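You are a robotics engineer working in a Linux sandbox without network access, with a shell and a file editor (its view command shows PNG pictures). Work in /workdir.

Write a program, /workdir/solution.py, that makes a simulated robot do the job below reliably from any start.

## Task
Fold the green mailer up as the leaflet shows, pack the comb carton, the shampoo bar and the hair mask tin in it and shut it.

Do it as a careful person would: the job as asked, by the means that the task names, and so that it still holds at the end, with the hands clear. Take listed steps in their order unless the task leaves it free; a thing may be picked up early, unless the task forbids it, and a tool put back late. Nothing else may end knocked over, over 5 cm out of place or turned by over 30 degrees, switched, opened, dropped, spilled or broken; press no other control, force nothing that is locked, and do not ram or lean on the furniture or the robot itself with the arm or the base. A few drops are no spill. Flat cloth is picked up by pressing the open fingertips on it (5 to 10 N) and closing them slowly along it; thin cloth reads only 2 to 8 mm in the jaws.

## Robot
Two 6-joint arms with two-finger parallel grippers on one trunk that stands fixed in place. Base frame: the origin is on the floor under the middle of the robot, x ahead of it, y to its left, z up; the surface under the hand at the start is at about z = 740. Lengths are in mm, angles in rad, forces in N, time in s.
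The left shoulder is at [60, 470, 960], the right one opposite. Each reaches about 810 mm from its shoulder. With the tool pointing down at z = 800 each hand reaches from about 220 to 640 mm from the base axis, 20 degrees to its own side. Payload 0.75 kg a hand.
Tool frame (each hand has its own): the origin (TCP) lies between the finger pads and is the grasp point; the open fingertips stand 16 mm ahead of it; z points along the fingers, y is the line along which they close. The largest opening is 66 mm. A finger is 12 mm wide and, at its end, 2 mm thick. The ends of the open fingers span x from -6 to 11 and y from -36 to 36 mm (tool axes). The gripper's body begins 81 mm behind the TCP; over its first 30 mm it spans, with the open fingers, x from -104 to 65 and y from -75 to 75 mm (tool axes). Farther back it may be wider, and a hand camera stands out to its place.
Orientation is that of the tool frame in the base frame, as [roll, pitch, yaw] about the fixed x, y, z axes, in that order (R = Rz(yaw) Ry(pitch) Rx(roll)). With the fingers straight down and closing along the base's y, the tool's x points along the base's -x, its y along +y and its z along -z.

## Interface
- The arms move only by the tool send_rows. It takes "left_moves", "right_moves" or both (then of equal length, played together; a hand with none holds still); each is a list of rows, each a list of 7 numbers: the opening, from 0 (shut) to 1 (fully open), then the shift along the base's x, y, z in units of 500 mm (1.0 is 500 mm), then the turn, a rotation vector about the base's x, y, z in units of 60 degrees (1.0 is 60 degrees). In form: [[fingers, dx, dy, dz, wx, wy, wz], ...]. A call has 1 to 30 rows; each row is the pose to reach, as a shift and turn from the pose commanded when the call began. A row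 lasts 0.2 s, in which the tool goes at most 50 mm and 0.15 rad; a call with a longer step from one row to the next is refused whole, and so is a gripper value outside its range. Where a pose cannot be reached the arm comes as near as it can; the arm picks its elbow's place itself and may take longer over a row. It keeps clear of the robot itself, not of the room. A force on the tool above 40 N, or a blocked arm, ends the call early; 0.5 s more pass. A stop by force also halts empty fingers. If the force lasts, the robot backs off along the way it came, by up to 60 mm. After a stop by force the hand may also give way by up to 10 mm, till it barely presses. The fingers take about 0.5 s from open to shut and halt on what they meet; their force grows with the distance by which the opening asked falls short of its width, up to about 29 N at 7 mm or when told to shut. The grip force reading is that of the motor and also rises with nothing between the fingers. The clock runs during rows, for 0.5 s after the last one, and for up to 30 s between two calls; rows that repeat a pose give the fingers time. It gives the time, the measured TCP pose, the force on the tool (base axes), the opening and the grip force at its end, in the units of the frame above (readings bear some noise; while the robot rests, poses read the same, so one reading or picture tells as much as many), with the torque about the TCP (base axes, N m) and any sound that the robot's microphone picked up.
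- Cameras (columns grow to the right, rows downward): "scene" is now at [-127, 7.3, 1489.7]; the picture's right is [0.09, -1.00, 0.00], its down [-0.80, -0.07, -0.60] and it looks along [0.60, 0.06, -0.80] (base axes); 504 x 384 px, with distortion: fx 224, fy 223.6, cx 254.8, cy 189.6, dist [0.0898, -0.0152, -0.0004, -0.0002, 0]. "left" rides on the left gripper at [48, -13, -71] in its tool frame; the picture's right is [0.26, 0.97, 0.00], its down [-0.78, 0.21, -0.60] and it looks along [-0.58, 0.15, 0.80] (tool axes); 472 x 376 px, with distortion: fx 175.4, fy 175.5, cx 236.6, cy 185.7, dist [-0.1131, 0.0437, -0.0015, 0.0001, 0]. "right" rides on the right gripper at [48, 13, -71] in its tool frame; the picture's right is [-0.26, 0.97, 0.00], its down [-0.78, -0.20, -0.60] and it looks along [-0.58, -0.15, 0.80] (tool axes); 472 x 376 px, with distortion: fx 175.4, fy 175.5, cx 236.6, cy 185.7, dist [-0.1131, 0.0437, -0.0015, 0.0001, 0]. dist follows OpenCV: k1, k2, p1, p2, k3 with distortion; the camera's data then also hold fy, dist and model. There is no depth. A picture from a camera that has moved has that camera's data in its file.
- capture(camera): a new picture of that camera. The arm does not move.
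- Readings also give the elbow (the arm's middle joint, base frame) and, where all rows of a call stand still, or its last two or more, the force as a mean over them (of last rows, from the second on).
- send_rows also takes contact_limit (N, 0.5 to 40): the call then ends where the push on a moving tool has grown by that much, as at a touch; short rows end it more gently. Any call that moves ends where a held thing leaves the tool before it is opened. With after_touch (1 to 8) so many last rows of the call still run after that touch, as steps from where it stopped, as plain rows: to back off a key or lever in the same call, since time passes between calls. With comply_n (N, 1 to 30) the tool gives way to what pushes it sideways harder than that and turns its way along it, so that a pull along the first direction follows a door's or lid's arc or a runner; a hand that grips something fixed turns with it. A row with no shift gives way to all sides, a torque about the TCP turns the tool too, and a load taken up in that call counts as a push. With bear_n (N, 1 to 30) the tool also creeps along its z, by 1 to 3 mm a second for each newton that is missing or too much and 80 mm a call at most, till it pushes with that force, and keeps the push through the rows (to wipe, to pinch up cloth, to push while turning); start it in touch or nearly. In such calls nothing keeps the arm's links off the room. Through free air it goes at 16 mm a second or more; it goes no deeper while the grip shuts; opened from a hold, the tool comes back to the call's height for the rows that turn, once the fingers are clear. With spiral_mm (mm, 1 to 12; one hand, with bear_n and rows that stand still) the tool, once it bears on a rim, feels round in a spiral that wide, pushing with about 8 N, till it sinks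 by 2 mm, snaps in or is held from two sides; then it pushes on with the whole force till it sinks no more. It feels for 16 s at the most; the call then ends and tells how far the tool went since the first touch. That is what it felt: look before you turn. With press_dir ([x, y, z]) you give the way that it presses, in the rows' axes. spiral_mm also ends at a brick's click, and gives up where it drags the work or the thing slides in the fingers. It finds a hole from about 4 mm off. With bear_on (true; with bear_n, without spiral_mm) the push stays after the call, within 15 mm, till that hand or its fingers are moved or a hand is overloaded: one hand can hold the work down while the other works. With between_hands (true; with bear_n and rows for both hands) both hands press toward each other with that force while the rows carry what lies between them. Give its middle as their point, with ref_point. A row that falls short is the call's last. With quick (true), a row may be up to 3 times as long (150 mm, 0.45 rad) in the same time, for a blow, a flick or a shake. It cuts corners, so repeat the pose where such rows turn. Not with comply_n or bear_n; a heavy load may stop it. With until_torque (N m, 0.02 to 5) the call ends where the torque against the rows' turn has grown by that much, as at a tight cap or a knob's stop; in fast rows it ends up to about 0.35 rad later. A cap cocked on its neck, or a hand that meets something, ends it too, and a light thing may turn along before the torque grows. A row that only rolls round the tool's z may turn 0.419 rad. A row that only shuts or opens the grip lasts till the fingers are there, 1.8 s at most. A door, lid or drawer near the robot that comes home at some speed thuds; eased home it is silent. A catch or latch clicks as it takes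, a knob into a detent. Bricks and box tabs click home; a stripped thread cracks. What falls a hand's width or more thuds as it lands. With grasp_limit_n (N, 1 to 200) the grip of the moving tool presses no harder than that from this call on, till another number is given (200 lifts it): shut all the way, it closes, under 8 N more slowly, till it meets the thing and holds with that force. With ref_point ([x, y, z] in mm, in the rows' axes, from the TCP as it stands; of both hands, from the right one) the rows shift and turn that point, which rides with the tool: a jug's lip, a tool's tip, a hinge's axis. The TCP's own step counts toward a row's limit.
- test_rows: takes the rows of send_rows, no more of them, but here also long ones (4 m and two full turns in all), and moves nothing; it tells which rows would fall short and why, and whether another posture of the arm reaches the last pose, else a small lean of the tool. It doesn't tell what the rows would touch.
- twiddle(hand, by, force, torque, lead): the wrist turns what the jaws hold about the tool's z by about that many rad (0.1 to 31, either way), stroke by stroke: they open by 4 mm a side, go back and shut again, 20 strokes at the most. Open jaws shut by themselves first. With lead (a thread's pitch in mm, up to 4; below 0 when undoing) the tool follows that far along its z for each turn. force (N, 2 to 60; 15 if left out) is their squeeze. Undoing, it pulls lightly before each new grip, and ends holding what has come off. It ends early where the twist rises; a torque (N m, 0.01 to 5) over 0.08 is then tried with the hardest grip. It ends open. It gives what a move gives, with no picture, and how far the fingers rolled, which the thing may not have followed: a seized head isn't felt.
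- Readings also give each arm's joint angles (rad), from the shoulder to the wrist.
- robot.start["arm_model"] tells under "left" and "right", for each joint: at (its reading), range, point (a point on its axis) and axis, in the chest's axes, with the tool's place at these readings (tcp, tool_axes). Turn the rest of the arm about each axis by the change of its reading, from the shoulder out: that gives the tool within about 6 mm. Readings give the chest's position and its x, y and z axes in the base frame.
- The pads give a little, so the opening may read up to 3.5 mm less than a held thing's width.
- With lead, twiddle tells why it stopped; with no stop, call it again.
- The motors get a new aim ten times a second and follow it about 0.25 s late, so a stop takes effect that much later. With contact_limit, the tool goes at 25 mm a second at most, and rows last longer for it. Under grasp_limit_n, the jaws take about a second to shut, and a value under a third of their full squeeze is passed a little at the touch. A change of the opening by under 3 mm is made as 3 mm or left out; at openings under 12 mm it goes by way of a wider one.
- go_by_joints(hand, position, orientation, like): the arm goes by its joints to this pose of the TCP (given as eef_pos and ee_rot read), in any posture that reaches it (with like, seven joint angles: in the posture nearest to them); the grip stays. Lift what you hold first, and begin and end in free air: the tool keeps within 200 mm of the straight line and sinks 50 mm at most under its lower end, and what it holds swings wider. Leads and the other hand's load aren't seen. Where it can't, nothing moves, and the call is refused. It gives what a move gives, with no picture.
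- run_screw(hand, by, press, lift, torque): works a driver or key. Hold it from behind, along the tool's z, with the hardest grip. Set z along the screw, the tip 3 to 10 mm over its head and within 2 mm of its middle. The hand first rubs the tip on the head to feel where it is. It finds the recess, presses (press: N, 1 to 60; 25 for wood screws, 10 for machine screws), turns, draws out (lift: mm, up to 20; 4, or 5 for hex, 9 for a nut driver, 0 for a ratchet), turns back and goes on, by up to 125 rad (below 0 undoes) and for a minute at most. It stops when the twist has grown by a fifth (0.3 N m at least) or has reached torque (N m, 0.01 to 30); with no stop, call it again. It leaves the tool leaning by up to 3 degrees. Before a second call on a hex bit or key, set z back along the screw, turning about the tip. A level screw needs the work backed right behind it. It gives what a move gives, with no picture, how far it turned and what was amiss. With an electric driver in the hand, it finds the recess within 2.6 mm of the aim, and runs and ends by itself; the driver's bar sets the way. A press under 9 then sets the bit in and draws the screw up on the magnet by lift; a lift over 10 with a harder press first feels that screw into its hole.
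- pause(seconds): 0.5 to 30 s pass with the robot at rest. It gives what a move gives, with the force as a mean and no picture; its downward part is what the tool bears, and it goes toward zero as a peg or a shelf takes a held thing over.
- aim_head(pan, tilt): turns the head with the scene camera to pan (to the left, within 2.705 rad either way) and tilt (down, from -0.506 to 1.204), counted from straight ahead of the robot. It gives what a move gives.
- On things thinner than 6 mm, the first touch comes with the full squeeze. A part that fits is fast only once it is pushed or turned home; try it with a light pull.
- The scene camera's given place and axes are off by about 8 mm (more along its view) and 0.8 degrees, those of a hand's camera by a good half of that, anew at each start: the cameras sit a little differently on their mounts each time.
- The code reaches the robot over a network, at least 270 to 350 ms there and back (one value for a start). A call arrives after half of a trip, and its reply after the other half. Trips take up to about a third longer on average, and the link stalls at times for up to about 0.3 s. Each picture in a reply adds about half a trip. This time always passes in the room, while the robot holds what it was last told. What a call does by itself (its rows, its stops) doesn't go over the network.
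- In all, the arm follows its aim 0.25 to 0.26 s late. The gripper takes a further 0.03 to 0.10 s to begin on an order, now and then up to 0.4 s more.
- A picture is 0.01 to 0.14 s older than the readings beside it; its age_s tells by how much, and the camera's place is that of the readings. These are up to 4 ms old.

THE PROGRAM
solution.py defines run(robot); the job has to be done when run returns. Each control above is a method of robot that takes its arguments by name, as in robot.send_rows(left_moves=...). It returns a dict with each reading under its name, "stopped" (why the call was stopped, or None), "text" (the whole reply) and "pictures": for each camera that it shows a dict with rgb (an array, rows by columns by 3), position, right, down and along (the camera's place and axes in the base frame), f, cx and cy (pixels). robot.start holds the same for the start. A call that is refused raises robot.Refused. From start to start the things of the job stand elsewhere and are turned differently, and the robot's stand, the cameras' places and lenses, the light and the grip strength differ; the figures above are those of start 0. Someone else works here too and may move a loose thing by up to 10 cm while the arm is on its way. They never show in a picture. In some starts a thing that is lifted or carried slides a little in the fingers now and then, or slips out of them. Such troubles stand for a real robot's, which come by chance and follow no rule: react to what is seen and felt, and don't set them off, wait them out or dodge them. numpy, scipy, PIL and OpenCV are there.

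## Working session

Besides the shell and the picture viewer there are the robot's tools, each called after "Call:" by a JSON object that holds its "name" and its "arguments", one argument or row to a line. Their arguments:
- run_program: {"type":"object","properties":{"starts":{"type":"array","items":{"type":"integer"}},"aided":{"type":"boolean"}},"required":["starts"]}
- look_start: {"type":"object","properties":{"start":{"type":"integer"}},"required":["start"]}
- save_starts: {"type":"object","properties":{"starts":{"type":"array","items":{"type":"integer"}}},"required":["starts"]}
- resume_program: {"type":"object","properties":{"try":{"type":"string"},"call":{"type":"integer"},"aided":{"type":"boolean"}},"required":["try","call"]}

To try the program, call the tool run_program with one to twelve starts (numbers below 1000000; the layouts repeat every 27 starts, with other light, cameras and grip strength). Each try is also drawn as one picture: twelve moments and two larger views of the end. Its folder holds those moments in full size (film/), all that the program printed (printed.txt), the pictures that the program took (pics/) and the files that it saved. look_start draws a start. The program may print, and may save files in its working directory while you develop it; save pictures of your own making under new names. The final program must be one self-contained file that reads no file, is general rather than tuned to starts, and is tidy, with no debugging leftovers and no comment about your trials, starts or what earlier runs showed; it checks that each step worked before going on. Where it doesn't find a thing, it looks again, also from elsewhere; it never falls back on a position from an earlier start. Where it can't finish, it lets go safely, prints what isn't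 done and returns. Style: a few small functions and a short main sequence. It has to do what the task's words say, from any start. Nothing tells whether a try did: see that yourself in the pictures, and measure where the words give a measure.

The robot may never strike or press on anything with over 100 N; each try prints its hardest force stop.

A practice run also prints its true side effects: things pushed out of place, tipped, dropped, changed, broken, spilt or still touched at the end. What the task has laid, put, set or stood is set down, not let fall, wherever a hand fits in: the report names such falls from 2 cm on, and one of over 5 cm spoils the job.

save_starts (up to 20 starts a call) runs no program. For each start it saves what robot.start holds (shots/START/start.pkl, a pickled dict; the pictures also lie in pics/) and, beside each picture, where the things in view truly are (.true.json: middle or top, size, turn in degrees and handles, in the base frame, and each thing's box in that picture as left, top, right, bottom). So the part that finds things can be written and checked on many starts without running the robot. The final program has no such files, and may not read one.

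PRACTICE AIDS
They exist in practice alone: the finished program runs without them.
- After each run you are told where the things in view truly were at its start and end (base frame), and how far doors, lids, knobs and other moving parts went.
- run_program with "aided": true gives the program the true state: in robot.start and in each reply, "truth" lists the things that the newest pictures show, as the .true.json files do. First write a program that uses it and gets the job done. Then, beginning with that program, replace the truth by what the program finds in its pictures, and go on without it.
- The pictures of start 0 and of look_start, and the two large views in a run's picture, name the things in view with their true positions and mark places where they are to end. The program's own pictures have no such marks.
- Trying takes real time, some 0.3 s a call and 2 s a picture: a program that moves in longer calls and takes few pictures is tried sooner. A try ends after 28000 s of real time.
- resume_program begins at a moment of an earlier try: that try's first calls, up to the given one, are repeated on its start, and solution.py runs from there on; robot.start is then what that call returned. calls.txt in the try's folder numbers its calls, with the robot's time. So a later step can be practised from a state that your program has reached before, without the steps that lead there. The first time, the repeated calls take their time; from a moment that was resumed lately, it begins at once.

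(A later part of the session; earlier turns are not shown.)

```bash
                let_go(rig, hand)
E
python3 - <<'E'
from sub import sub
sub('src/a_geom.py','import re\n','''"""Folds the green mailer, packs the three goods in it and shuts it. Lengths are in mm, angles in degrees."""
import re
from contextlib import suppress
''')
sub('src/a_geom.py','TABLE = 740.0\n','TABLE, FAR_EDGE = 740.0, 645.0\n')
sub('src/a_geom.py','''def require(''','''class Stopped(Failed):
    """The robot ended a move early."""


def require(''')
f='src/b_arm.py'
sub(f,'''        require(not stop and max(short, default=0) <= 18, stop or "a pose was out of reach")
''','''        if stop or max(short, default=0) > 18:
            raise Stopped(stop or "a pose was out of reach")
''')
sub(f,'''    def settle(self, hand):''','''    def squeeze(self, hand, force):
        """Shuts one hand's jaws with no more than a force; that limit stays till another is given."""
        self.run()
        self[hand].opening = 0
        self.take(self.robot.send_rows(**{hand + "_moves": [[0] * 7] * 7}, grasp_limit_n=force))

    def forget(self):
        """Drops what is queued, and leads both hands on from where they are."""
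        self.queue = []
        for arm in self.arms.values():
            arm.aim, arm.push = arm.q.copy(), np.zeros(3)
            arm.opening = 0 if arm.grip > 3 else arm.gap

    def settle(self, hand):''')
sub(f,'''        self.force = np.array(reading[self.name + "_wrist_force"])
''','''        self.grip = reading[self.name + "_finger_force"]
''')
sub(f,'''    @property
    def tool(self):
        return true_tool(self.name, self.q, self.errors)

''','')
f='src/c_track.py'
sub(f,'def fit_mailer(views, box, angles, doubts, slide=10):\n    """The pose and crease angles that fit the views, their standard errors, and the share of the border that fits."""',
 'def fit_mailer(views, box, angles, doubts):\n    """The pose and the crease angles that fit the views, and the share of the border that fits."""')
sub(f,'[slide, slide, slide / 2.5]','[10, 10, 4]')
sub(f,'''    errors = np.sqrt(np.diag(np.linalg.inv(H)))[:n] * scale
    return *state(x), dict(zip(["x", "y", "yaw"] + names, errors)), np.mean(fitting or 0)''','''    return *state(x), np.mean(fitting or 0)''')
sub('src/c_see.py','CARD = 3.0\n','CARD, WALL = 3.0, 9.0\n')
sub('src/d_cal.py','        self.misfit = residuals(x)\n','')
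sub('src/e_job.py','''        self.rig, self.angles, self.goods = rig, {}, {}
''','''        self.rig, self.angles, self.goods, self.bare = rig, {}, {}, []
''')
# dev helpers
s=open('dev.py').read()
a=s.index('_real_locate=Job.locate'); b=s.index('def newjob')
s=s[:a]+'''_real_locate=Job.locate
def _locate(self,doubts={},undone={}):
    if DRY: return True
    B0=self.box; n0=self.rig.robot.n; self.alt=''; _real_locate(self,doubts,undone); T=self.rig.robot.truth; m=T.get('green mailer')
    s='   [%d] moved %s fit%.2f'%(self.rig.robot.n,local(B0,self.box)[[0,1,5]],self.share)
    if m and m['n']>n0 and hasattr(self,'gauge'): s+=' err%s'%local(self.gauge@flat(m['centre'][0],m['centre'][1],m['yaw']),self.box)[[0,1,5]]
    for n in {**doubts,**undone}: t=T.get(LONG[n]); s+=' %s %.0f(%s)'%(SHORT[LONG[n]],self.angles[n],'%.0f'%t['now'] if t and t['n']>n0 else '?')
    say(s+self.alt)
def _rather(self,a,b,undone,angles): self.alt=' ALT %+.2f '%(b-a)+' '.join('%s%.0f'%(SHORT[LONG[n]],angles[n]) for n in undone)
Job.rather=_rather
def _inside(self,name,h):
    if not DRY: say('   inside',name,height_in_box(self,name,(h,CARD)))
Job.inside=_inside
Arm.tool=property(lambda s:true_tool(s.name,s.q,s.errors))
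_read=Arm.read
def _rd(s,r): _read(s,r); s.force=np.array(r[s.name+'_wrist_force'])
Arm.read=_rd
'''+s[b:]
s=s.replace("_pinch=Job.pinch\nJob.pinch=lambda s,*a:_pinch(s,*a) or DRY\n","")
open('dev.py','w').write(s)
s=open('dry.py').read()
s=s.replace("def _dn(s,n,f=Job.draw_near)","def _dn(s,n,f=draw_near)").replace("Job.draw_near=_dn","draw_near=_dn; Rig.squeeze=lambda s,h,f:setattr(s[h],'opening',0)").replace("Job.find=lambda s,n,h:None; Job.holds=lambda s,h,n:True;","find=lambda s,n,h:None; holds=lambda s,h,n:True;")
open('dry.py','w').write(s)
E
cat > e40.py <<'E'
def main(rig,j=None):
    j=j or newjob(rig)
    for name,step in STEPS[globals().get('FROM',0):]: step(j)
def run(robot): dev(robot,main)
E
./build.sh e40.py; python3 dry.py e40.py L 0 2>&1 | cut -c1-250
```

```text
  114s peeled 50 {'r.fing-back': 4} 
  146s keep {'r.fing-back': 1, 'l.fing-front': 4, 'r.fing-floor': 9} 
  152s over {'l.fing-front': 0, 'l.rail-front': 0, 'l.rail-left front ear': 0, 'l.cam-front': 9} 
  155s keep {'l.fing-front': 0} 
  167s back 45 {'l.low': 17, 'r.low': 16, 'r.cam-lid': 0, 'r.cam-right wing': 0, 'r.fing-back': 0, 'r.fing-lid': 0, 'r.fing-right wing': 0, 'r.rail-lid': 0, 'r.rail-right wing': 0, 'r.body-lid': 0, 'r.body-tuck': 0, 'r.body-right wing': 0} 
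  171s back 92 {'l.low': 17, 'r.mount-right front ear': 7} 
  174s keep {'r.fing-back': 0, 'r.fing-lid': 0, 'r.fing-right wing': 0, 'r.rail-lid': 0, 'r.rail-right wing': 0, 'r.body-lid': 0, 'r.body-tuck': 0, 'r.body-right wing': 0, 'r.mount-lid': 0, 'r.mount-tuck': 2, 'r.mount-right wing': 1, 'r.cam-lid': 0, 
  197s ear 165 {'hh': 26, 'r.fing-back': 1, 'r.fing-lid': 2, 'r.fing-right wing': 5, 'r.rail-lid': 7, 'r.rail-right wing': 0, 'r.cam-lid': 0, 'r.cam-tuck': 5, 'r.cam-right wing': 0, 'r.mount-front': 9, 'r.mount-right front ear': 6} 
  224s ear 162 {'hh': 29, 'r.fing-back': 0, 'r.fing-lid': 0, 'r.fing-right wing': 0, 'r.rail-lid': 0, 'r.rail-right wing': 0, 'r.body-lid': 0, 'r.body-tuck': 0, 'r.body-right wing': 0, 'r.mount-lid': 5, 'r.mount-tuck': 4, 'r.mount-right wing': 8, 'r.
  229s done {'l.fing-front': 0} 
  243s outer {'l.low': 19} 
  254s pushed {'r.mount-right front ear': 9} 
  286s ear 165 {'hh': 24, 'r.fing-right wing': 9} 
  303s ear 162 {'hh': 26, 'r.fing-front': 0} 
  309s done {'r.fing-front': 0} 
  331s outer {'r.low': 19, 'r.fing-right wing': 9, 'r.rail-tuck': 4, 'l.fing-front': 0} 
  341s pushed {'hh': 28} 
  354s off {'hh': 28} 
  367s keep {'l.cam-lid': 0, 'l.cam-left wing': 1} 
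  391s down comb carton {'r.rail-lid': 2} 
  406s lifted shampoo bar {'r.fing-front': 8, 'r.fing-lid': 6, 'r.rail-lid': 0} 
  479s tuck {'l.fing-front': 4, 'r.rail-right wing': 5, 'r.fing-tuck': 0} 
  497s free {'r.fing-right wing': 0, 'r.rail-right wing': 0, 'r.fing-lid': 1, 'r.cam-right wing': 5, 'r.mount-right wing': 2} 
  535s free {'r.fing-front': 4, 'l.fing-left wing': 0, 'l.rail-left wing': 0, 'l.fing-lid': 1, 'l.cam-left wing': 5, 'l.mount-left wing': 2} 
  566s lid 66 124 {'r.fing-tuck': 0, 'r.fing-lid': 0, 'r.rail-tuck': 0, 'r.cam-tuck': 0} 
  581s end {'r.rail-tuck': 0, 'r.fing-right wing': 1, 'r.rail-right wing': 0, 'r.fing-tuck': 0} 
0 rows time 581
```

```bash
cd /workdir && ls && wc -l src/* && cat build.sh && cat src/dev.py && cat e40.py
```

```text
an.py
an4.py
an5.py
best.py
build.sh
cal.pkl
cal1.py
cal2.pkl
cal2.py
cam.py
chk.py
dev.py
dev0.py
dry.py
e1.py
e10.py
e11.py
e12.py
e13.py
e14.py
e15.py
e16.py
e17.py
e18.py
e19.py
e2.py
e20.py
e21.py
e22.py
e23.py
e24.py
e25.py
e26.py
e27.py
e28.py
e29.py
e3.py
e30.py
e31.py
e32.py
e33.py
e34.py
e35.py
e36.py
e37.py
e38.py
e39.py
e4.py
e40.py
e41.py
e42.py
e43.py
e44.py
e45.py
e46.py
e47.py
e48.py
e49.py
e5.py
e50.py
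e51.py
e6.py
e7.py
e8.py
e9.py
go.sh
hand.py
jt.py
kin.py
last.sh
lay.py
lay2.py
lf.py
lg.py
lib.py
lo.sh
m1.py
m2.py
m3.py
mont.py
pics
pv.sh
res.py
runs
scan.py
shots
solution.py
src
src_v1
src_v2
src_v3
src_v4
start0
sub.py
sweep.py
t.py
t2.py
t3.py
t4.py
tpl.pkl
tpl0.py
v
vis.py
xlib.py
xlib0.py
  162 src/a_geom.py
  202 src/b_arm.py
   39 src/c_model.py
  124 src/c_see.py
  121 src/c_track.py
   55 src/c_wares.py
  121 src/d_cal.py
  112 src/e_job.py
  139 src/f_walls.py
  167 src/g_sides.py
  251 src/h_pack.py
  119 src/i_lid.py
   36 src/j_main.py
 1648 total
#!/bin/bash
cat src/*.py dev.py "$@" > solution.py
cat src/*.py dev.py > lib.pycat: src/dev.py: No such file or directory
```

```bash
cd /workdir && cat src/a_geom.py src/b_arm.py src/c_model.py
```

```text
"""Folds the green mailer, packs the three goods in it and shuts it. Lengths are in mm, angles in degrees."""
import re
from contextlib import suppress

import cv2
import numpy as np
from scipy.ndimage import map_coordinates
from scipy.spatial.transform import Rotation

# ---------------------------------------------------------------- geometry

X, Y, Z = np.eye(3)
LEFT, RIGHT = HANDS = ("left", "right")
SIDE = {LEFT: 1, RIGHT: -1}
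TABLE, FAR_EDGE = 740.0, 645.0
DOWN = np.diag([-1.0, 1.0, -1.0])


class Failed(Exception):
    """A step did not work and cannot be made good."""


class Stopped(Failed):
    """The robot ended a move early."""


def require(condition, trouble):
    if not condition:
        raise Failed(trouble)


def unit(v):
    v = np.asarray(v, float)
    return v / np.linalg.norm(v)


def turn(vector):
    return cv2.Rodrigues(np.asarray(vector, float))[0]


def rot(axis, degrees):
    return turn(unit(axis) * np.radians(degrees))


def turn_vector(R):
    return Rotation.from_matrix(R).as_rotvec()


def frame(z, x):
    z = unit(z)
    x = unit(np.asarray(x, float) - np.dot(x, z) * z)
    return np.column_stack([x, np.cross(z, x), z])


def pose(p=(0, 0, 0), R=np.eye(3)):
    T = np.eye(4)
    T[:3, :3], T[:3, 3] = R, p
    return T


def small(v):
    """The pose of a shift (mm) and a turn vector (degrees)."""
    return pose(v[:3], turn(np.radians(v[3:])))


def flat(x, y, yaw):
    return pose([x, y, TABLE], rot(Z, yaw))


def inv(T):
    return pose(-T[:3, :3].T @ T[:3, 3], T[:3, :3].T)


def apply(T, points):
    return np.asarray(points, float) @ T[:3, :3].T + T[:3, 3]


def diff(A, B):
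    """Shift (mm) and turn (degrees) from A to B, in their common axes."""
    return np.r_[B[:3, 3] - A[:3, 3], np.degrees(turn_vector(B[:3, :3] @ A[:3, :3].T))]


def local(A, B):
    return diff(np.eye(4), inv(A) @ B)


def slid(T, x, y, yaw):
    return T @ small([x, y, 0, 0, 0, yaw])


def raised(T, height):
    return pose([0, 0, height]) @ T


def apart(A, B):
    """How far two poses are apart, in mm; a degree counts as one."""
    return np.linalg.norm(diff(A, B))


def mix(a, b, u):
    return a + (b - a) * u


def between(A, B, u):
    d = diff(A, B) * u
    return pose(A[:3, 3] + d[:3], turn(np.radians(d[3:])) @ A[:3, :3])


def sin(degrees):
    return np.sin(np.radians(degrees))


def cos(degrees):
    return np.cos(np.radians(degrees))


def descend(residuals, x, rounds):
    """Gauss-Newton; after the first rounds, residuals far over 3 count less."""
    for i in range(rounds):
        r = residuals(x)
        J = np.column_stack([(residuals(x + e) - r) / 1e-3 for e in np.eye(len(x)) * 1e-3])
        w = 1 / np.hypot(1, r / 3) if i > 1 else np.ones(len(r))
        x = x - np.linalg.solve(J.T @ (J * w[:, None]), J.T @ (w * r))
    return x


# -------------------------------------------------------------- kinematics

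LIMITS = np.array([[-3.054, 3.054], [-1.815, 1.222], [0.035, 3.107],
                   [-3.054, 3.054], [-1.833, 2.199], [-3.054, 3.054]])
LINKS = np.array([[0, 0, 0], [59.6, 0, 300], [0, 0, 200], [0, 0, 100], [0, 0, 104.7], [0, 0, 95]])


def shoulder(hand):
    return np.array([60.0, 470.0 * SIDE[hand], 960.0])


def forward(hand, q):
    roll, p, R = -SIDE[hand] * Z, shoulder(hand), np.eye(3)
    for axis, angle, link in zip((roll, Y, Y, roll, Y, roll), q, LINKS):
        R = R @ turn(axis * angle)
        p = p + R @ link
    return pose(p, R)


def inverse(hand, T):
    """Joint angles for a tool pose; beyond its reach the arm is stretched out."""
    w = T[:3, 3] - 199.7 * T[:3, 2] - shoulder(hand)
    a, b, bend = np.hypot(59.6, 300), 300.0, np.arctan2(59.6, 300)
    d = min(np.linalg.norm(w), a + b - 1e-6)
    pan = np.arctan2(w[1], w[0])
    lift = np.arctan2(np.hypot(*w[:2]), w[2]) - np.arccos((a * a + d * d - b * b) / (2 * a * d)) - bend
    elbow = np.pi - np.arccos((a * a + b * b - d * d) / (2 * a * b)) + bend
    M = (turn(Z * pan) @ turn(Y * (lift + elbow))).T @ T[:3, :3]
    s = -SIDE[hand]
    return np.array([s * pan, lift, elbow, s * np.arctan2(M[1, 2], M[0, 2]),
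                     np.arccos(np.clip(M[2, 2], -1, 1)), s * np.arctan2(M[2, 1], -M[2, 0])])


def margin(q):
    """How far (rad) a posture is from the joints' ends, a straight elbow and a straight wrist."""
    return min((q - LIMITS[:, 0]).min(), (LIMITS[:, 1] - q).min(), q[2] - 0.3, q[4] - 0.1)


# ------------------------------------------------------------------ motion

CAMERA = {h: pose([48, -13 * s, -71], frame([-0.576, 0.153 * s, 0.803], [0.256 * s, 0.967, 0]))
          for h, s in SIDE.items()}
ERROR_SPREAD = np.array([1, 1, 1, 4, 2, 3] + [6] * 3 + [0.5] * 3 + [3] * 3 + [0.3] * 3, float)
OPEN = 66.0
STIFFNESS = np.degrees([4500, 4500, 4500, 2000, 2000, 2000])
TIP = np.array([2.5, 0, 16])
WORK = pose([330, 0, TABLE])


def true_tool(hand, q, errors):
    """Where the tool truly is at read joint angles, given the joint and stand errors."""
    return WORK @ small(errors[6:12]) @ inv(WORK) @ forward(hand, q + np.radians(errors[:6]))


def true_camera(hand, q, errors):
    return true_tool(hand, q, errors) @ CAMERA[hand] @ small(errors[12:])


def sag_and_friction(q):
    """By how much (rad) each joint hangs behind its command, and how wide its dead band is."""
    elbow = 306 * np.sin(q[1] + 0.196)
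    load = 0.0078 * elbow + 0.0123 * (elbow + 300 * np.sin(q[1] + q[2]))
    return (np.radians([0, 0.19 * load, 0.27, 0, 0, 0]),
            np.radians([0.15, 0.35 + 0.11 * load, 0.42, 0.15, 0.22, 0.22]))


class Arm:
    """One arm: its calibration, where it is meant to be, and what it was last told."""

    def __init__(self, name, reading):
        self.name = name
        self.errors = np.zeros(18)
        self.read(reading)
        self.aim = self.q.copy()
        self.sent = forward(name, self.q)
        self.trim = np.zeros(6)
        self.opening = OPEN
        self.push = np.zeros(3)

    def read(self, reading):
        axes = Rotation.from_euler("xyz", reading[self.name + "_ee_rot"]).as_matrix()
        self.q = inverse(self.name, pose(reading[self.name + "_eef_pos"], axes))
        self.gap = reading[self.name + "_finger_gap"]
        self.grip = reading[self.name + "_finger_force"]

    def joints(self, T):
        """The joint readings at which the tool truly stands at T."""
        stand = WORK @ small(self.errors[6:12]) @ inv(WORK)
        return inverse(self.name, inv(stand) @ T) - np.radians(self.errors[:6])

    @property
    def goal(self):
        return true_tool(self.name, self.aim, self.errors)

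    def give(self, q, push):
        """By how much the joints have to be led for the fingertips to push with a force."""
        if not push.any():
            return np.zeros(6)
        tips = np.array([apply(forward(self.name, q + e), TIP) for e in np.eye(7, 6) * 1e-4])
        return (tips[:6] - tips[6]) / 1e-4 @ push / STIFFNESS

    def commands(self, start, rows):
        """Poses to command for queued rows: each joint is led by its sag, its friction and the push."""
        at, lead, poses = start, np.zeros(6), []
        for q, _, push in rows:
            sag, friction = sag_and_friction(q)
            q = q + self.give(q, push)
            moving = abs(q - at) > 0.0012
            lead, at = np.where(moving, np.sign(q - at), lead), np.where(moving, q, at)
            poses.append(forward(self.name, q - sag + self.trim + lead * friction))
        return poses


class Rig:
    """Both arms. Moves are queued as true tool poses and sent together."""

    def __init__(self, robot):
        self.robot = robot
        self.arms = {h: Arm(h, robot.start) for h in HANDS}
        self.queue, self.origin, self.reply = [], None, robot.start
        self.heard = ""
        self.gains = {camera: white_balance(picture) for camera, picture in robot.start["pictures"].items()}

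    def __getitem__(self, hand):
        return self.arms[hand]

    def take(self, reply):
        self.reply = reply
        self.heard += "".join(line for line in reply["text"].splitlines() if line.startswith("heard"))
        for arm in self.arms.values():
            arm.read(reply)

    def command(self, hand, T):
        """Commands a pose outright, where rows can only shift what was commanded before."""
        self.take(self.robot.go_by_joints(hand=hand, position=T[:3, 3].tolist(), like=self.reply[hand + "_joint angles"],
                                          orientation=Rotation.from_matrix(T[:3, :3]).as_euler("xyz").tolist()))
        self[hand].sent = T

    def home(self, hand, T):
        self.run()
        self.command(hand, T)
        self[hand].aim = self[hand].q.copy()

    def go(self, paths, speed=120, opening=None, push=None, rest=0):
        """Queues a move. A path is a pose, reached straight, or a function of 0..1 that gives poses."""
        if not self.queue:
            self.origin = {h: self[h].aim + self[h].give(self[h].aim, self[h].push) for h in HANDS}
        tracks, cost = {}, np.zeros(24)
        for hand, path in paths.items():
            if not callable(path):
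                path = lambda u, A=self[hand].goal, B=path: between(A, B, u)
            poses = [self[hand].goal] + [path(u) for u in np.arange(1, 25) / 24]
            track = np.array([self[hand].aim] + [self[hand].joints(T) for T in poses[1:]])
            if min(map(margin, track[1:])) < 0.02 or abs(np.diff(track, axis=0)).max() > 1:
                raise Failed(f"the {hand} hand cannot reach {poses[-1][:3, 3].round()}")
            steps = np.array([diff(A, B) for A, B in zip(poses, poses[1:])])
            cost = np.max([cost, np.linalg.norm(steps[:, :3], axis=1) / (0.2 * speed),
                           np.linalg.norm(steps[:, 3:], axis=1) / min(5.0, 0.08 * speed),
                           abs(np.diff(track, axis=0)).max(1) / 0.2], axis=0)
            tracks[hand] = track
        for hand, width in (opening or {}).items():
            self[hand].opening = width
        for hand, force in (push or {}).items():
            self[hand].push = np.array(force, float)
        time = np.r_[0, np.cumsum(cost + 1e-6)]
        for t in np.linspace(0, time[-1], int(time[-1]) + 2)[1:].tolist() + [time[-1]] * rest:
            for hand, track in tracks.items():
                self[hand].aim = np.array([np.interp(t, time, joint) for joint in track.T])
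            self.queue.append({h: (self[h].aim, self[h].opening, self[h].push) for h in HANDS})

    def run(self, **options):
        """Sends what is queued."""
        queue, self.queue = self.queue, []
        if not queue:
            return
        poses = {h: self[h].commands(self.origin[h], [row[h] for row in queue]) for h in HANDS}
        rows = [{h: (row[h][1], poses[h][i]) for h in HANDS} for i, row in enumerate(queue)]
        while rows:
            rows = self.divided(rows)
            rows = rows[self.send(rows[:30], options):]

    def divided(self, rows):
        """The rows, with more of them between those that lie too far apart."""
        result = [{h: (0, self[h].sent) for h in HANDS}]
        for row in rows:
            last = result[-1]
            steps = np.array([diff(last[h][1], row[h][1]) for h in HANDS]).reshape(2, 2, 3)
            parts = int((np.linalg.norm(steps, axis=2) / [48, 8]).max()) + 1
            result += [{h: (row[h][0], between(last[h][1], row[h][1], (k + 1) / parts)) for h in HANDS}
                       for k in range(parts)]
        return result[1:]

    def send(self, rows, options):
        """Sends rows and tells how many of them were done."""
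        moves = {h + "_moves": [[row[h][0] / OPEN, *diff(self[h].sent, row[h][1]) / [500, 500, 500, 60, 60, 60]]
                                for row in rows] for h in HANDS}
        self.take(self.robot.send_rows(**moves, **options))
        stop = self.reply["stopped"] or ""
        moved = [h for h in HANDS if h in stop or any(apart(self[h].sent, row[h][1]) > 0.5 for row in rows)]
        for hand in HANDS:
            self[hand].sent = rows[-1][hand][1]
        if "left the tool" in stop:
            done = max(1, int(re.search(r"row (\d+)", stop)[1]) - 1)
            for hand in moved:
                self.command(hand, rows[done - 1][hand][1])
            return done
        short = [float(mm) for mm in re.findall(r"short by ([\d.]+) mm", self.reply["text"])]
        for arm in map(self.arms.get, moved if stop or short else []):
            self.command(arm.name, forward(arm.name, arm.q - sag_and_friction(arm.q)[0]))
            if stop or max(short) > 18:
                arm.aim, arm.push = arm.q.copy(), np.zeros(3)
        if stop or max(short, default=0) > 18:
            raise Stopped(stop or "a pose was out of reach")
        return len(rows)

    def squeeze(self, hand, force):
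        """Shuts one hand's jaws with no more than a force; that limit stays till another is given."""
        self.run()
        self[hand].opening = 0
        self.take(self.robot.send_rows(**{hand + "_moves": [[0] * 7] * 7}, grasp_limit_n=force))

    def forget(self):
        """Drops what is queued, and leads both hands on from where they are."""
        self.queue = []
        for arm in self.arms.values():
            arm.aim, arm.push = arm.q.copy(), np.zeros(3)
            arm.opening = 0 if arm.grip > 3 else arm.gap

    def settle(self, hand):
        """Lets a free hand come to rest, so that its next move is led from where it truly is."""
        self.go({}, rest=1)
        self.run()
        self[hand].aim = self[hand].q.copy()

    def look(self, camera):
        self.run()
        picture = self.robot.capture(camera=camera)["pictures"][camera]
        return {**picture, "rgb": picture["rgb"] * self.gains[camera]}


# ------------------------------------------------------------ mailer model
# The mailer's own frame: origin under the middle of its floor, x to its right, y to its lid.

def mirrored(half):
    return half + [(-x, y) for x, y in half[::-1]]


def panel_table():
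    """name: (parent, point of the crease, direction in which the panel lies from it, outline)."""
    table = {
        "floor": (None, (0, 0), (0, 1), mirrored([(93, -59), (93, 59)])),
        "front": ("floor", (0, -59), (0, -1), mirrored([(10, -130), (90, -130), (90, -59)])),
        "back": ("floor", (0, 59), (0, 1), mirrored([(90, 59), (90, 130)])),
        "lid": ("back", (0, 130), (0, 1), mirrored([(82, 130), (82, 245)])),
        "tuck": ("lid", (0, 245), (0, 1), mirrored([(76, 245), (76, 290), (73.6, 299), (67, 305.6), (58, 308)]))}
    ear = [(90, 62.5), (143, 62.5), (143, 111), (118, 126.5), (90, 128)]
    for side, s in (("right", 1), ("left", -1)):
        for name, parent, outline in (
                ("front ear", "front", [(x, -y) for x, y in ear[::-1]]), ("back ear", "back", ear),
                ("outer", "floor", [(93, -60.5), (164, -60.5), (164, 60.5), (93, 60.5)]),
                ("top", side + " outer", [(164, -57), (171, -57), (171, 57), (164, 57)]),
                ("inner", side + " top", [(171, -55), (241, -55), (241, 55), (171, 55)]),
                ("wing", "lid", [(82, 133), (96, 136), (108, 142), (125, 157), (143, 180), (143, 215), (82, 237)])):
            table[f"{side} {name}"] = (parent, (s * outline[0][0], 0), (s, 0), [(s * x, y) for x, y in outline[::s]])
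    return table


PANELS = panel_table()


def panel_poses(angles):
    """For each panel, the move from its place in the flat blank to its place at these crease angles."""
    poses = {None: np.eye(4)}
    for name, (parent, point, way, _) in PANELS.items():
        crease = pose([*point, 1.5])
        poses[name] = poses[parent] @ crease @ pose(R=rot([way[1], -way[0], 0], angles.get(name, 0))) @ inv(crease)
    return poses
```

```bash
cd /workdir && cat src/e_job.py src/f_walls.py
```

```text
# ------------------------------------------------------- the state of work

def axes(lean, toward, camera):
    """Tool axes: the fingers point down, by lean degrees towards one compass direction; the camera is on another."""
    return rot(Z, toward) @ rot(Y, -lean) @ DOWN @ rot(Z, toward + 180 - camera)


def tip_at(point, R, tip=TIP):
    """The tool's pose with axes R and a fingertip at a point."""
    return pose(np.array(point, float) - R @ tip, R)


def finger(R, way, opening):
    """In the tool's frame, the tip of the finger that lies farther along a direction."""
    return TIP + np.sign(R[:, 1] @ way) * opening / 2 * Y


def through(points, u):
    """The point at 0..1 of a line through evenly timed points."""
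    return np.array([np.interp(u, np.linspace(0, 1, len(points)), column) for column in np.transpose(points)])


class Job:
    """Where the mailer and the goods are, how far each crease is bent, and the moves that all steps share."""

    def __init__(self, rig):
        self.rig, self.angles, self.goods, self.bare = rig, {}, {}, []
        self.box, self.head_error = calibrate(rig)

    def panel(self, name, angles):
        """A panel's pose in the mailer's frame, with some creases at other angles than they have."""
        return panel_poses({**self.angles, **angles})[name]

    def shot(self, camera):
        """A new picture, and the true pose of its camera."""
        picture = self.rig.look(camera)
        if camera == "scene":
            return picture, self.head_error @ camera_pose(picture)
        return picture, true_camera(camera, joints_of(camera, picture), self.rig[camera].errors)

    def locate(self, doubts={}, undone={}):
        """Corrects the mailer's pose and the doubtful angles; takes the undone angles if they fit clearly better."""
        views = [View(*self.shot(hand)) for hand in HANDS]
        fits = [fit_mailer(views, self.box, self.angles, doubts)]
        if undone:
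            box, angles, share = fit_mailer(views, self.box, {**self.angles, **undone}, {**doubts, **dict.fromkeys(undone, 10)})
            self.rather(fits[0][2], share, undone, angles)
            fits.append((box, angles, share - 0.08))
        for camera in ("scene", *HANDS):
            if max(fit[2] for fit in fits) < 0.45:
                guess = search_mailer(*self.shot(camera), self.angles, self.box, 120, 32)
                fits += [] if guess is None else [fit_mailer(views, guess, self.angles, doubts)]
        self.box, self.angles, self.share = max(fits, key=lambda fit: fit[2])
        require(self.share > 0.25, "the mailer is not to be seen in the shape that it should have")

    def travel(self, hand, T, opening):
        self.rig.go({hand: by_joints(self.rig[hand], T)}, speed=200, opening={hand: opening})
        self.rig.settle(hand)

    def hover(self, hand, place, opening, doubts={}):
        """Goes to a pose that place() gives from the mailer's, and follows the mailer if it has moved."""
        for _ in range(3):
            aim = place()
            self.travel(hand, aim, opening)
            self.locate(doubts)
            if apart(aim, place()) < 8:
                return

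    def park(self, hand):
        self.rig.go({hand: by_joints(self.rig[hand], parked(hand))}, speed=200)

    def watch(self, hand):
        """Puts a free hand where its camera sees the mailer's side."""
        s = -SIDE[hand]
        self.travel(hand, self.box @ tip_at([s * 190, -20, 130], axes(20, 90 + s * 50, 90 - s * 40)), 0)

    def press(self, hand, force, rest=1):
        self.rig.go({}, push={hand: [0, 0, -force]}, rest=rest)

    def back_off(self, hand, distance, opening=None):
        self.press(hand, 0, 0)
        if opening is not None:
            self.rig.go({}, opening={hand: opening}, rest=4)
        self.rig.go({hand: self.rig[hand].goal @ pose([0, 0, -distance])})

    def pinch(self, hand, what, thickness=CARD):
        """Shuts the jaws and makes sure that card of that thickness is between them."""
        self.rig.go({}, opening={hand: 0}, rest=4)
        self.rig.run()
        require(-2.2 < self.rig[hand].gap - thickness < 3, f"the {what} is not in the jaws")

    def trace(self, hand, shape, keys, speed, steps=4):
        """Goes through the poses and openings that shape gives along a line of keys."""
        for u in np.linspace(0, 1, steps * (len(keys) - 1) + 1)[1:]:
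            T, opening = shape(self, hand, *through(keys, u))
            self.rig.go({hand: T}, speed=speed, opening={hand: opening})

    def carry(self, hand, goal, limit=np.inf, lift=4):
        """Slides the held mailer over the table, with its rim short of a limit ahead."""
        grip, start = inv(self.box) @ self.rig[hand].goal, self.box

        def way(u):
            box = between(start, goal, u)
            return pose([min(0, limit - apply(box, RIM)[:, 0].max()), 0, lift * min(1, 8 * u, 8 - 8 * u)]) @ box @ grip
        self.rig.go({hand: way}, speed=70, push={hand: [0, 0, 0]})
        self.box = way(1) @ inv(grip)

    def tilt(self, hand, point, axis, degrees, grip):
        """Tips the held mailer about a line of its own frame."""
        self.rig.go({hand: self.box @ pose(point, rot(axis, degrees)) @ pose(-np.array(point, float)) @ grip}, speed=50)


# ------------------------------------------------ the front and back walls
# Card springs back, so each crease is bent well past its place. The right hand holds the mailer by HANDLE.

HANDLE = "right back ear"
STATION_FRONT = flat(370, -50, -142)
FRONT_AXES = axes(50, 55, -35)


def peel_handle(job):
    """One fingertip presses beside the ear's crease, the other lifts its edge by friction. Tells whether it is up."""
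    rig = job.rig
    grip = lambda angle, z, shift: raised(job.box @ job.panel(HANDLE, {HANDLE: angle}) @ tip_at(
        [146.5 - shift, 88, 0], axes(2.9, 180, 270), TIP - 30 * Y), z)
    job.hover(RIGHT, lambda: grip(-1.5, 30, 0), 60)
    top = max(a for a in range(25, 51, 5) if a == 25 or margin(rig[RIGHT].joints(grip(a, 6, 0))) > 0.06)
    rig.go({RIGHT: grip(-1.5, -1, 0)}, speed=40)
    job.press(RIGHT, 11)
    rig.run()
    rig.go({RIGHT: lambda u: grip(mix(-1.5, 2, u), -2, 2 * u)}, speed=4, opening={RIGHT: 40})
    rig.go({RIGHT: lambda u: grip(mix(2, top, u), -2, 2.5)}, speed=60)
    rig.run(grasp_limit_n=7)
    job.note("peeled %d" % top, RIGHT)
    rig.go({RIGHT: grip(top, 6, 2.5)}, opening={RIGHT: rig[RIGHT].gap + 6}, push={RIGHT: [0, 0, 0]}, rest=1)
    rig.go({RIGHT: grip(top / 2, 55, 0)})
    rig.run(grasp_limit_n=200)
    job.angles[HANDLE] = 18
    job.locate({HANDLE: 12})
    return job.angles[HANDLE] > 8


def handle_grip(job, angle):
    return job.box @ job.panel(HANDLE, {HANDLE: angle}) @ tip_at([127, 88, 1.5], axes(90, 180, 270))


def take_handle(job):
    """Slips a finger under the peeled ear, pinches it and stands it up."""
    rig, R = job.rig, axes(50, 180, 270)
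    low = lambda x, z: job.box @ tip_at([x, 88, z], R, finger(R, -Z, 28))
    job.travel(RIGHT, low(152, 30), 26)
    rig.go({RIGHT: low(150, 5)}, speed=60)
    rig.go({RIGHT: low(129, 5)}, speed=40, rest=2)
    rig.go({RIGHT: handle_grip(job, 40)}, speed=20, opening={RIGHT: 0}, rest=2)
    job.pinch(RIGHT, HANDLE)
    if min(rig[RIGHT].joints(handle_grip(job, angle))[4] for angle in range(40, 91, 5)) < 0.3:
        job.carry(RIGHT, slid(job.box, 0, 0, 16), FAR_EDGE)
    rig.go({RIGHT: lambda u: handle_grip(job, mix(40, 90, u))})
    job.angles[HANDLE] = 90


def under_front_wall(job):
    """The right hand tips the blank so that a left finger gets under its front edge; then it holds the floor down."""
    rig, grip = job.rig, inv(job.box) @ job.rig[RIGHT].goal
    low = lambda y, z: job.box @ tip_at([-24, y, z], FRONT_AXES, finger(FRONT_AXES, -Z, 42))
    rig.go({RIGHT: handle_grip(job, 120)}, rest=3)
    rig.go({RIGHT: job.box @ grip})
    job.travel(LEFT, low(-150, 35), 40)
    job.tilt(RIGHT, [0, 300, 0], X, -3.2, grip)
    rig.go({LEFT: low(-148, 4)}, speed=60, rest=2)
    rig.go({LEFT: low(-117, 4)}, speed=50)
    job.tilt(RIGHT, [0, 300, 0], X, 0, grip)
    job.back_off(RIGHT, 45, 24)
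    job.angles.update({"front": 10, HANDLE: 59})
    job.box = slid(job.box, -3, 4, 0)
    floor = lambda z: job.box @ tip_at([-12, 45, z], axes(25, -125, -35))
    job.travel(RIGHT, floor(85), 0)
    rig.go({RIGHT: floor(2)})
    job.press(RIGHT, 17)
    job.locate({"front": 8, HANDLE: 10})


def raise_front_wall(job):
    """The left finger swings the wall up and presses it nearly flat on the floor, so that it stays upright."""
    rig = job.rig

    def arc(angle, opening=22):
        tip = apply(job.panel("front", {"front": angle}), [-24, np.interp(angle, [75, 135], [-117, -123]), -1])
        return job.box @ tip_at(tip, FRONT_AXES, finger(FRONT_AXES, -Z, opening + 2))
    rig.go({LEFT: lambda u: arc(mix(10, 70, u), 40)}, speed=70)
    rig.go({LEFT: arc(75)}, opening={LEFT: 22})
    job.angles["front"] = 70
    job.locate({"front": 10}, {"front": 0})
    require(job.angles["front"] > 40, "the front wall has not come up")
    job.keep()
    rig.go({LEFT: lambda u: arc(mix(75, 135, u))}, speed=70)
    rig.go({LEFT: lambda u: arc(mix(135, 150, u))}, speed=30, rest=1)
    for force in (10, 20, 29):
        rig.go({}, push={LEFT: job.box[:3, :3] @ [0, 0.35 * force, -0.94 * force]}, rest=force // 3)
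    job.note("over", RIGHT)
    job.angles.update({"front": 89, "left front ear": -37, "right front ear": -37})
    rig.go({LEFT: lambda u: arc(mix(145, 80, u))}, speed=100, push={LEFT: [0, 0, 0]})
    job.back_off(LEFT, 70)
    job.back_off(RIGHT, 100)
    job.locate({"front": 6, "left front ear": 8, "right front ear": 8})
    require(job.angles["front"] > 75, "the front wall does not stay up")


def raise_back_wall(job):
    """The right hand swings the wall up by its ear, and goes on holding it; a left finger keeps the blank in place."""
    rig = job.rig
    grip = lambda angle, x=0, z=0: job.box @ pose([x, 0, z]) @ job.panel("back", {"back": angle}) @ tip_at(
        [90, 66, 39], axes(66, -90, 90))
    stop = lambda y, z: job.box @ tip_at([42, y, z], axes(50, 60, -30))
    job.travel(LEFT, stop(-105, 40), 0)
    job.hover(RIGHT, lambda: grip(0, 14, 45) @ pose([0, 0, -20]), 60, {HANDLE: 10})
    rig.go({RIGHT: grip(0, 14), LEFT: stop(-75, 10)}, speed=80)
    rig.go({RIGHT: grip(0), LEFT: stop(-64, 10)}, speed=30, opening={RIGHT: 30})
    job.pinch(RIGHT, HANDLE)
    job.angles.update({"back": 45, HANDLE: 90})
    rig.go({RIGHT: lambda u: grip(45 * u)}, speed=60, rest=2)
    job.note("back 45", RIGHT)
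    job.back_off(LEFT, 100)
    swing_back(job, 70, 5)
    swing_back(job, 91, 10)
    job.note("back 92", RIGHT, LEFT)
    swing_back(job, 46, 0)


def swing_back(job, angle, force):
    """Turns the back wall by its held ear, and presses the mailer on the table."""
    wall = lambda angle: job.box @ job.panel("back", {"back": angle})
    start = job.angles["back"]
    grip = inv(wall(start)) @ job.rig[RIGHT].goal
    job.rig.go({RIGHT: lambda u: wall(mix(start, angle, u)) @ grip}, speed=70, push={RIGHT: [0, 0, -min(force, 7)]})
    job.press(RIGHT, force)
    job.angles["back"] = angle


def raise_walls(job):
    require(any(peel_handle(job) for _ in range(4)), "the ear could not be lifted off the table")
    take_handle(job)
    job.carry(RIGHT, STATION_FRONT, FAR_EDGE)
    job.locate()
    under_front_wall(job)
    raise_front_wall(job)
    job.keep()
    raise_back_wall(job)
    job.keep()
```

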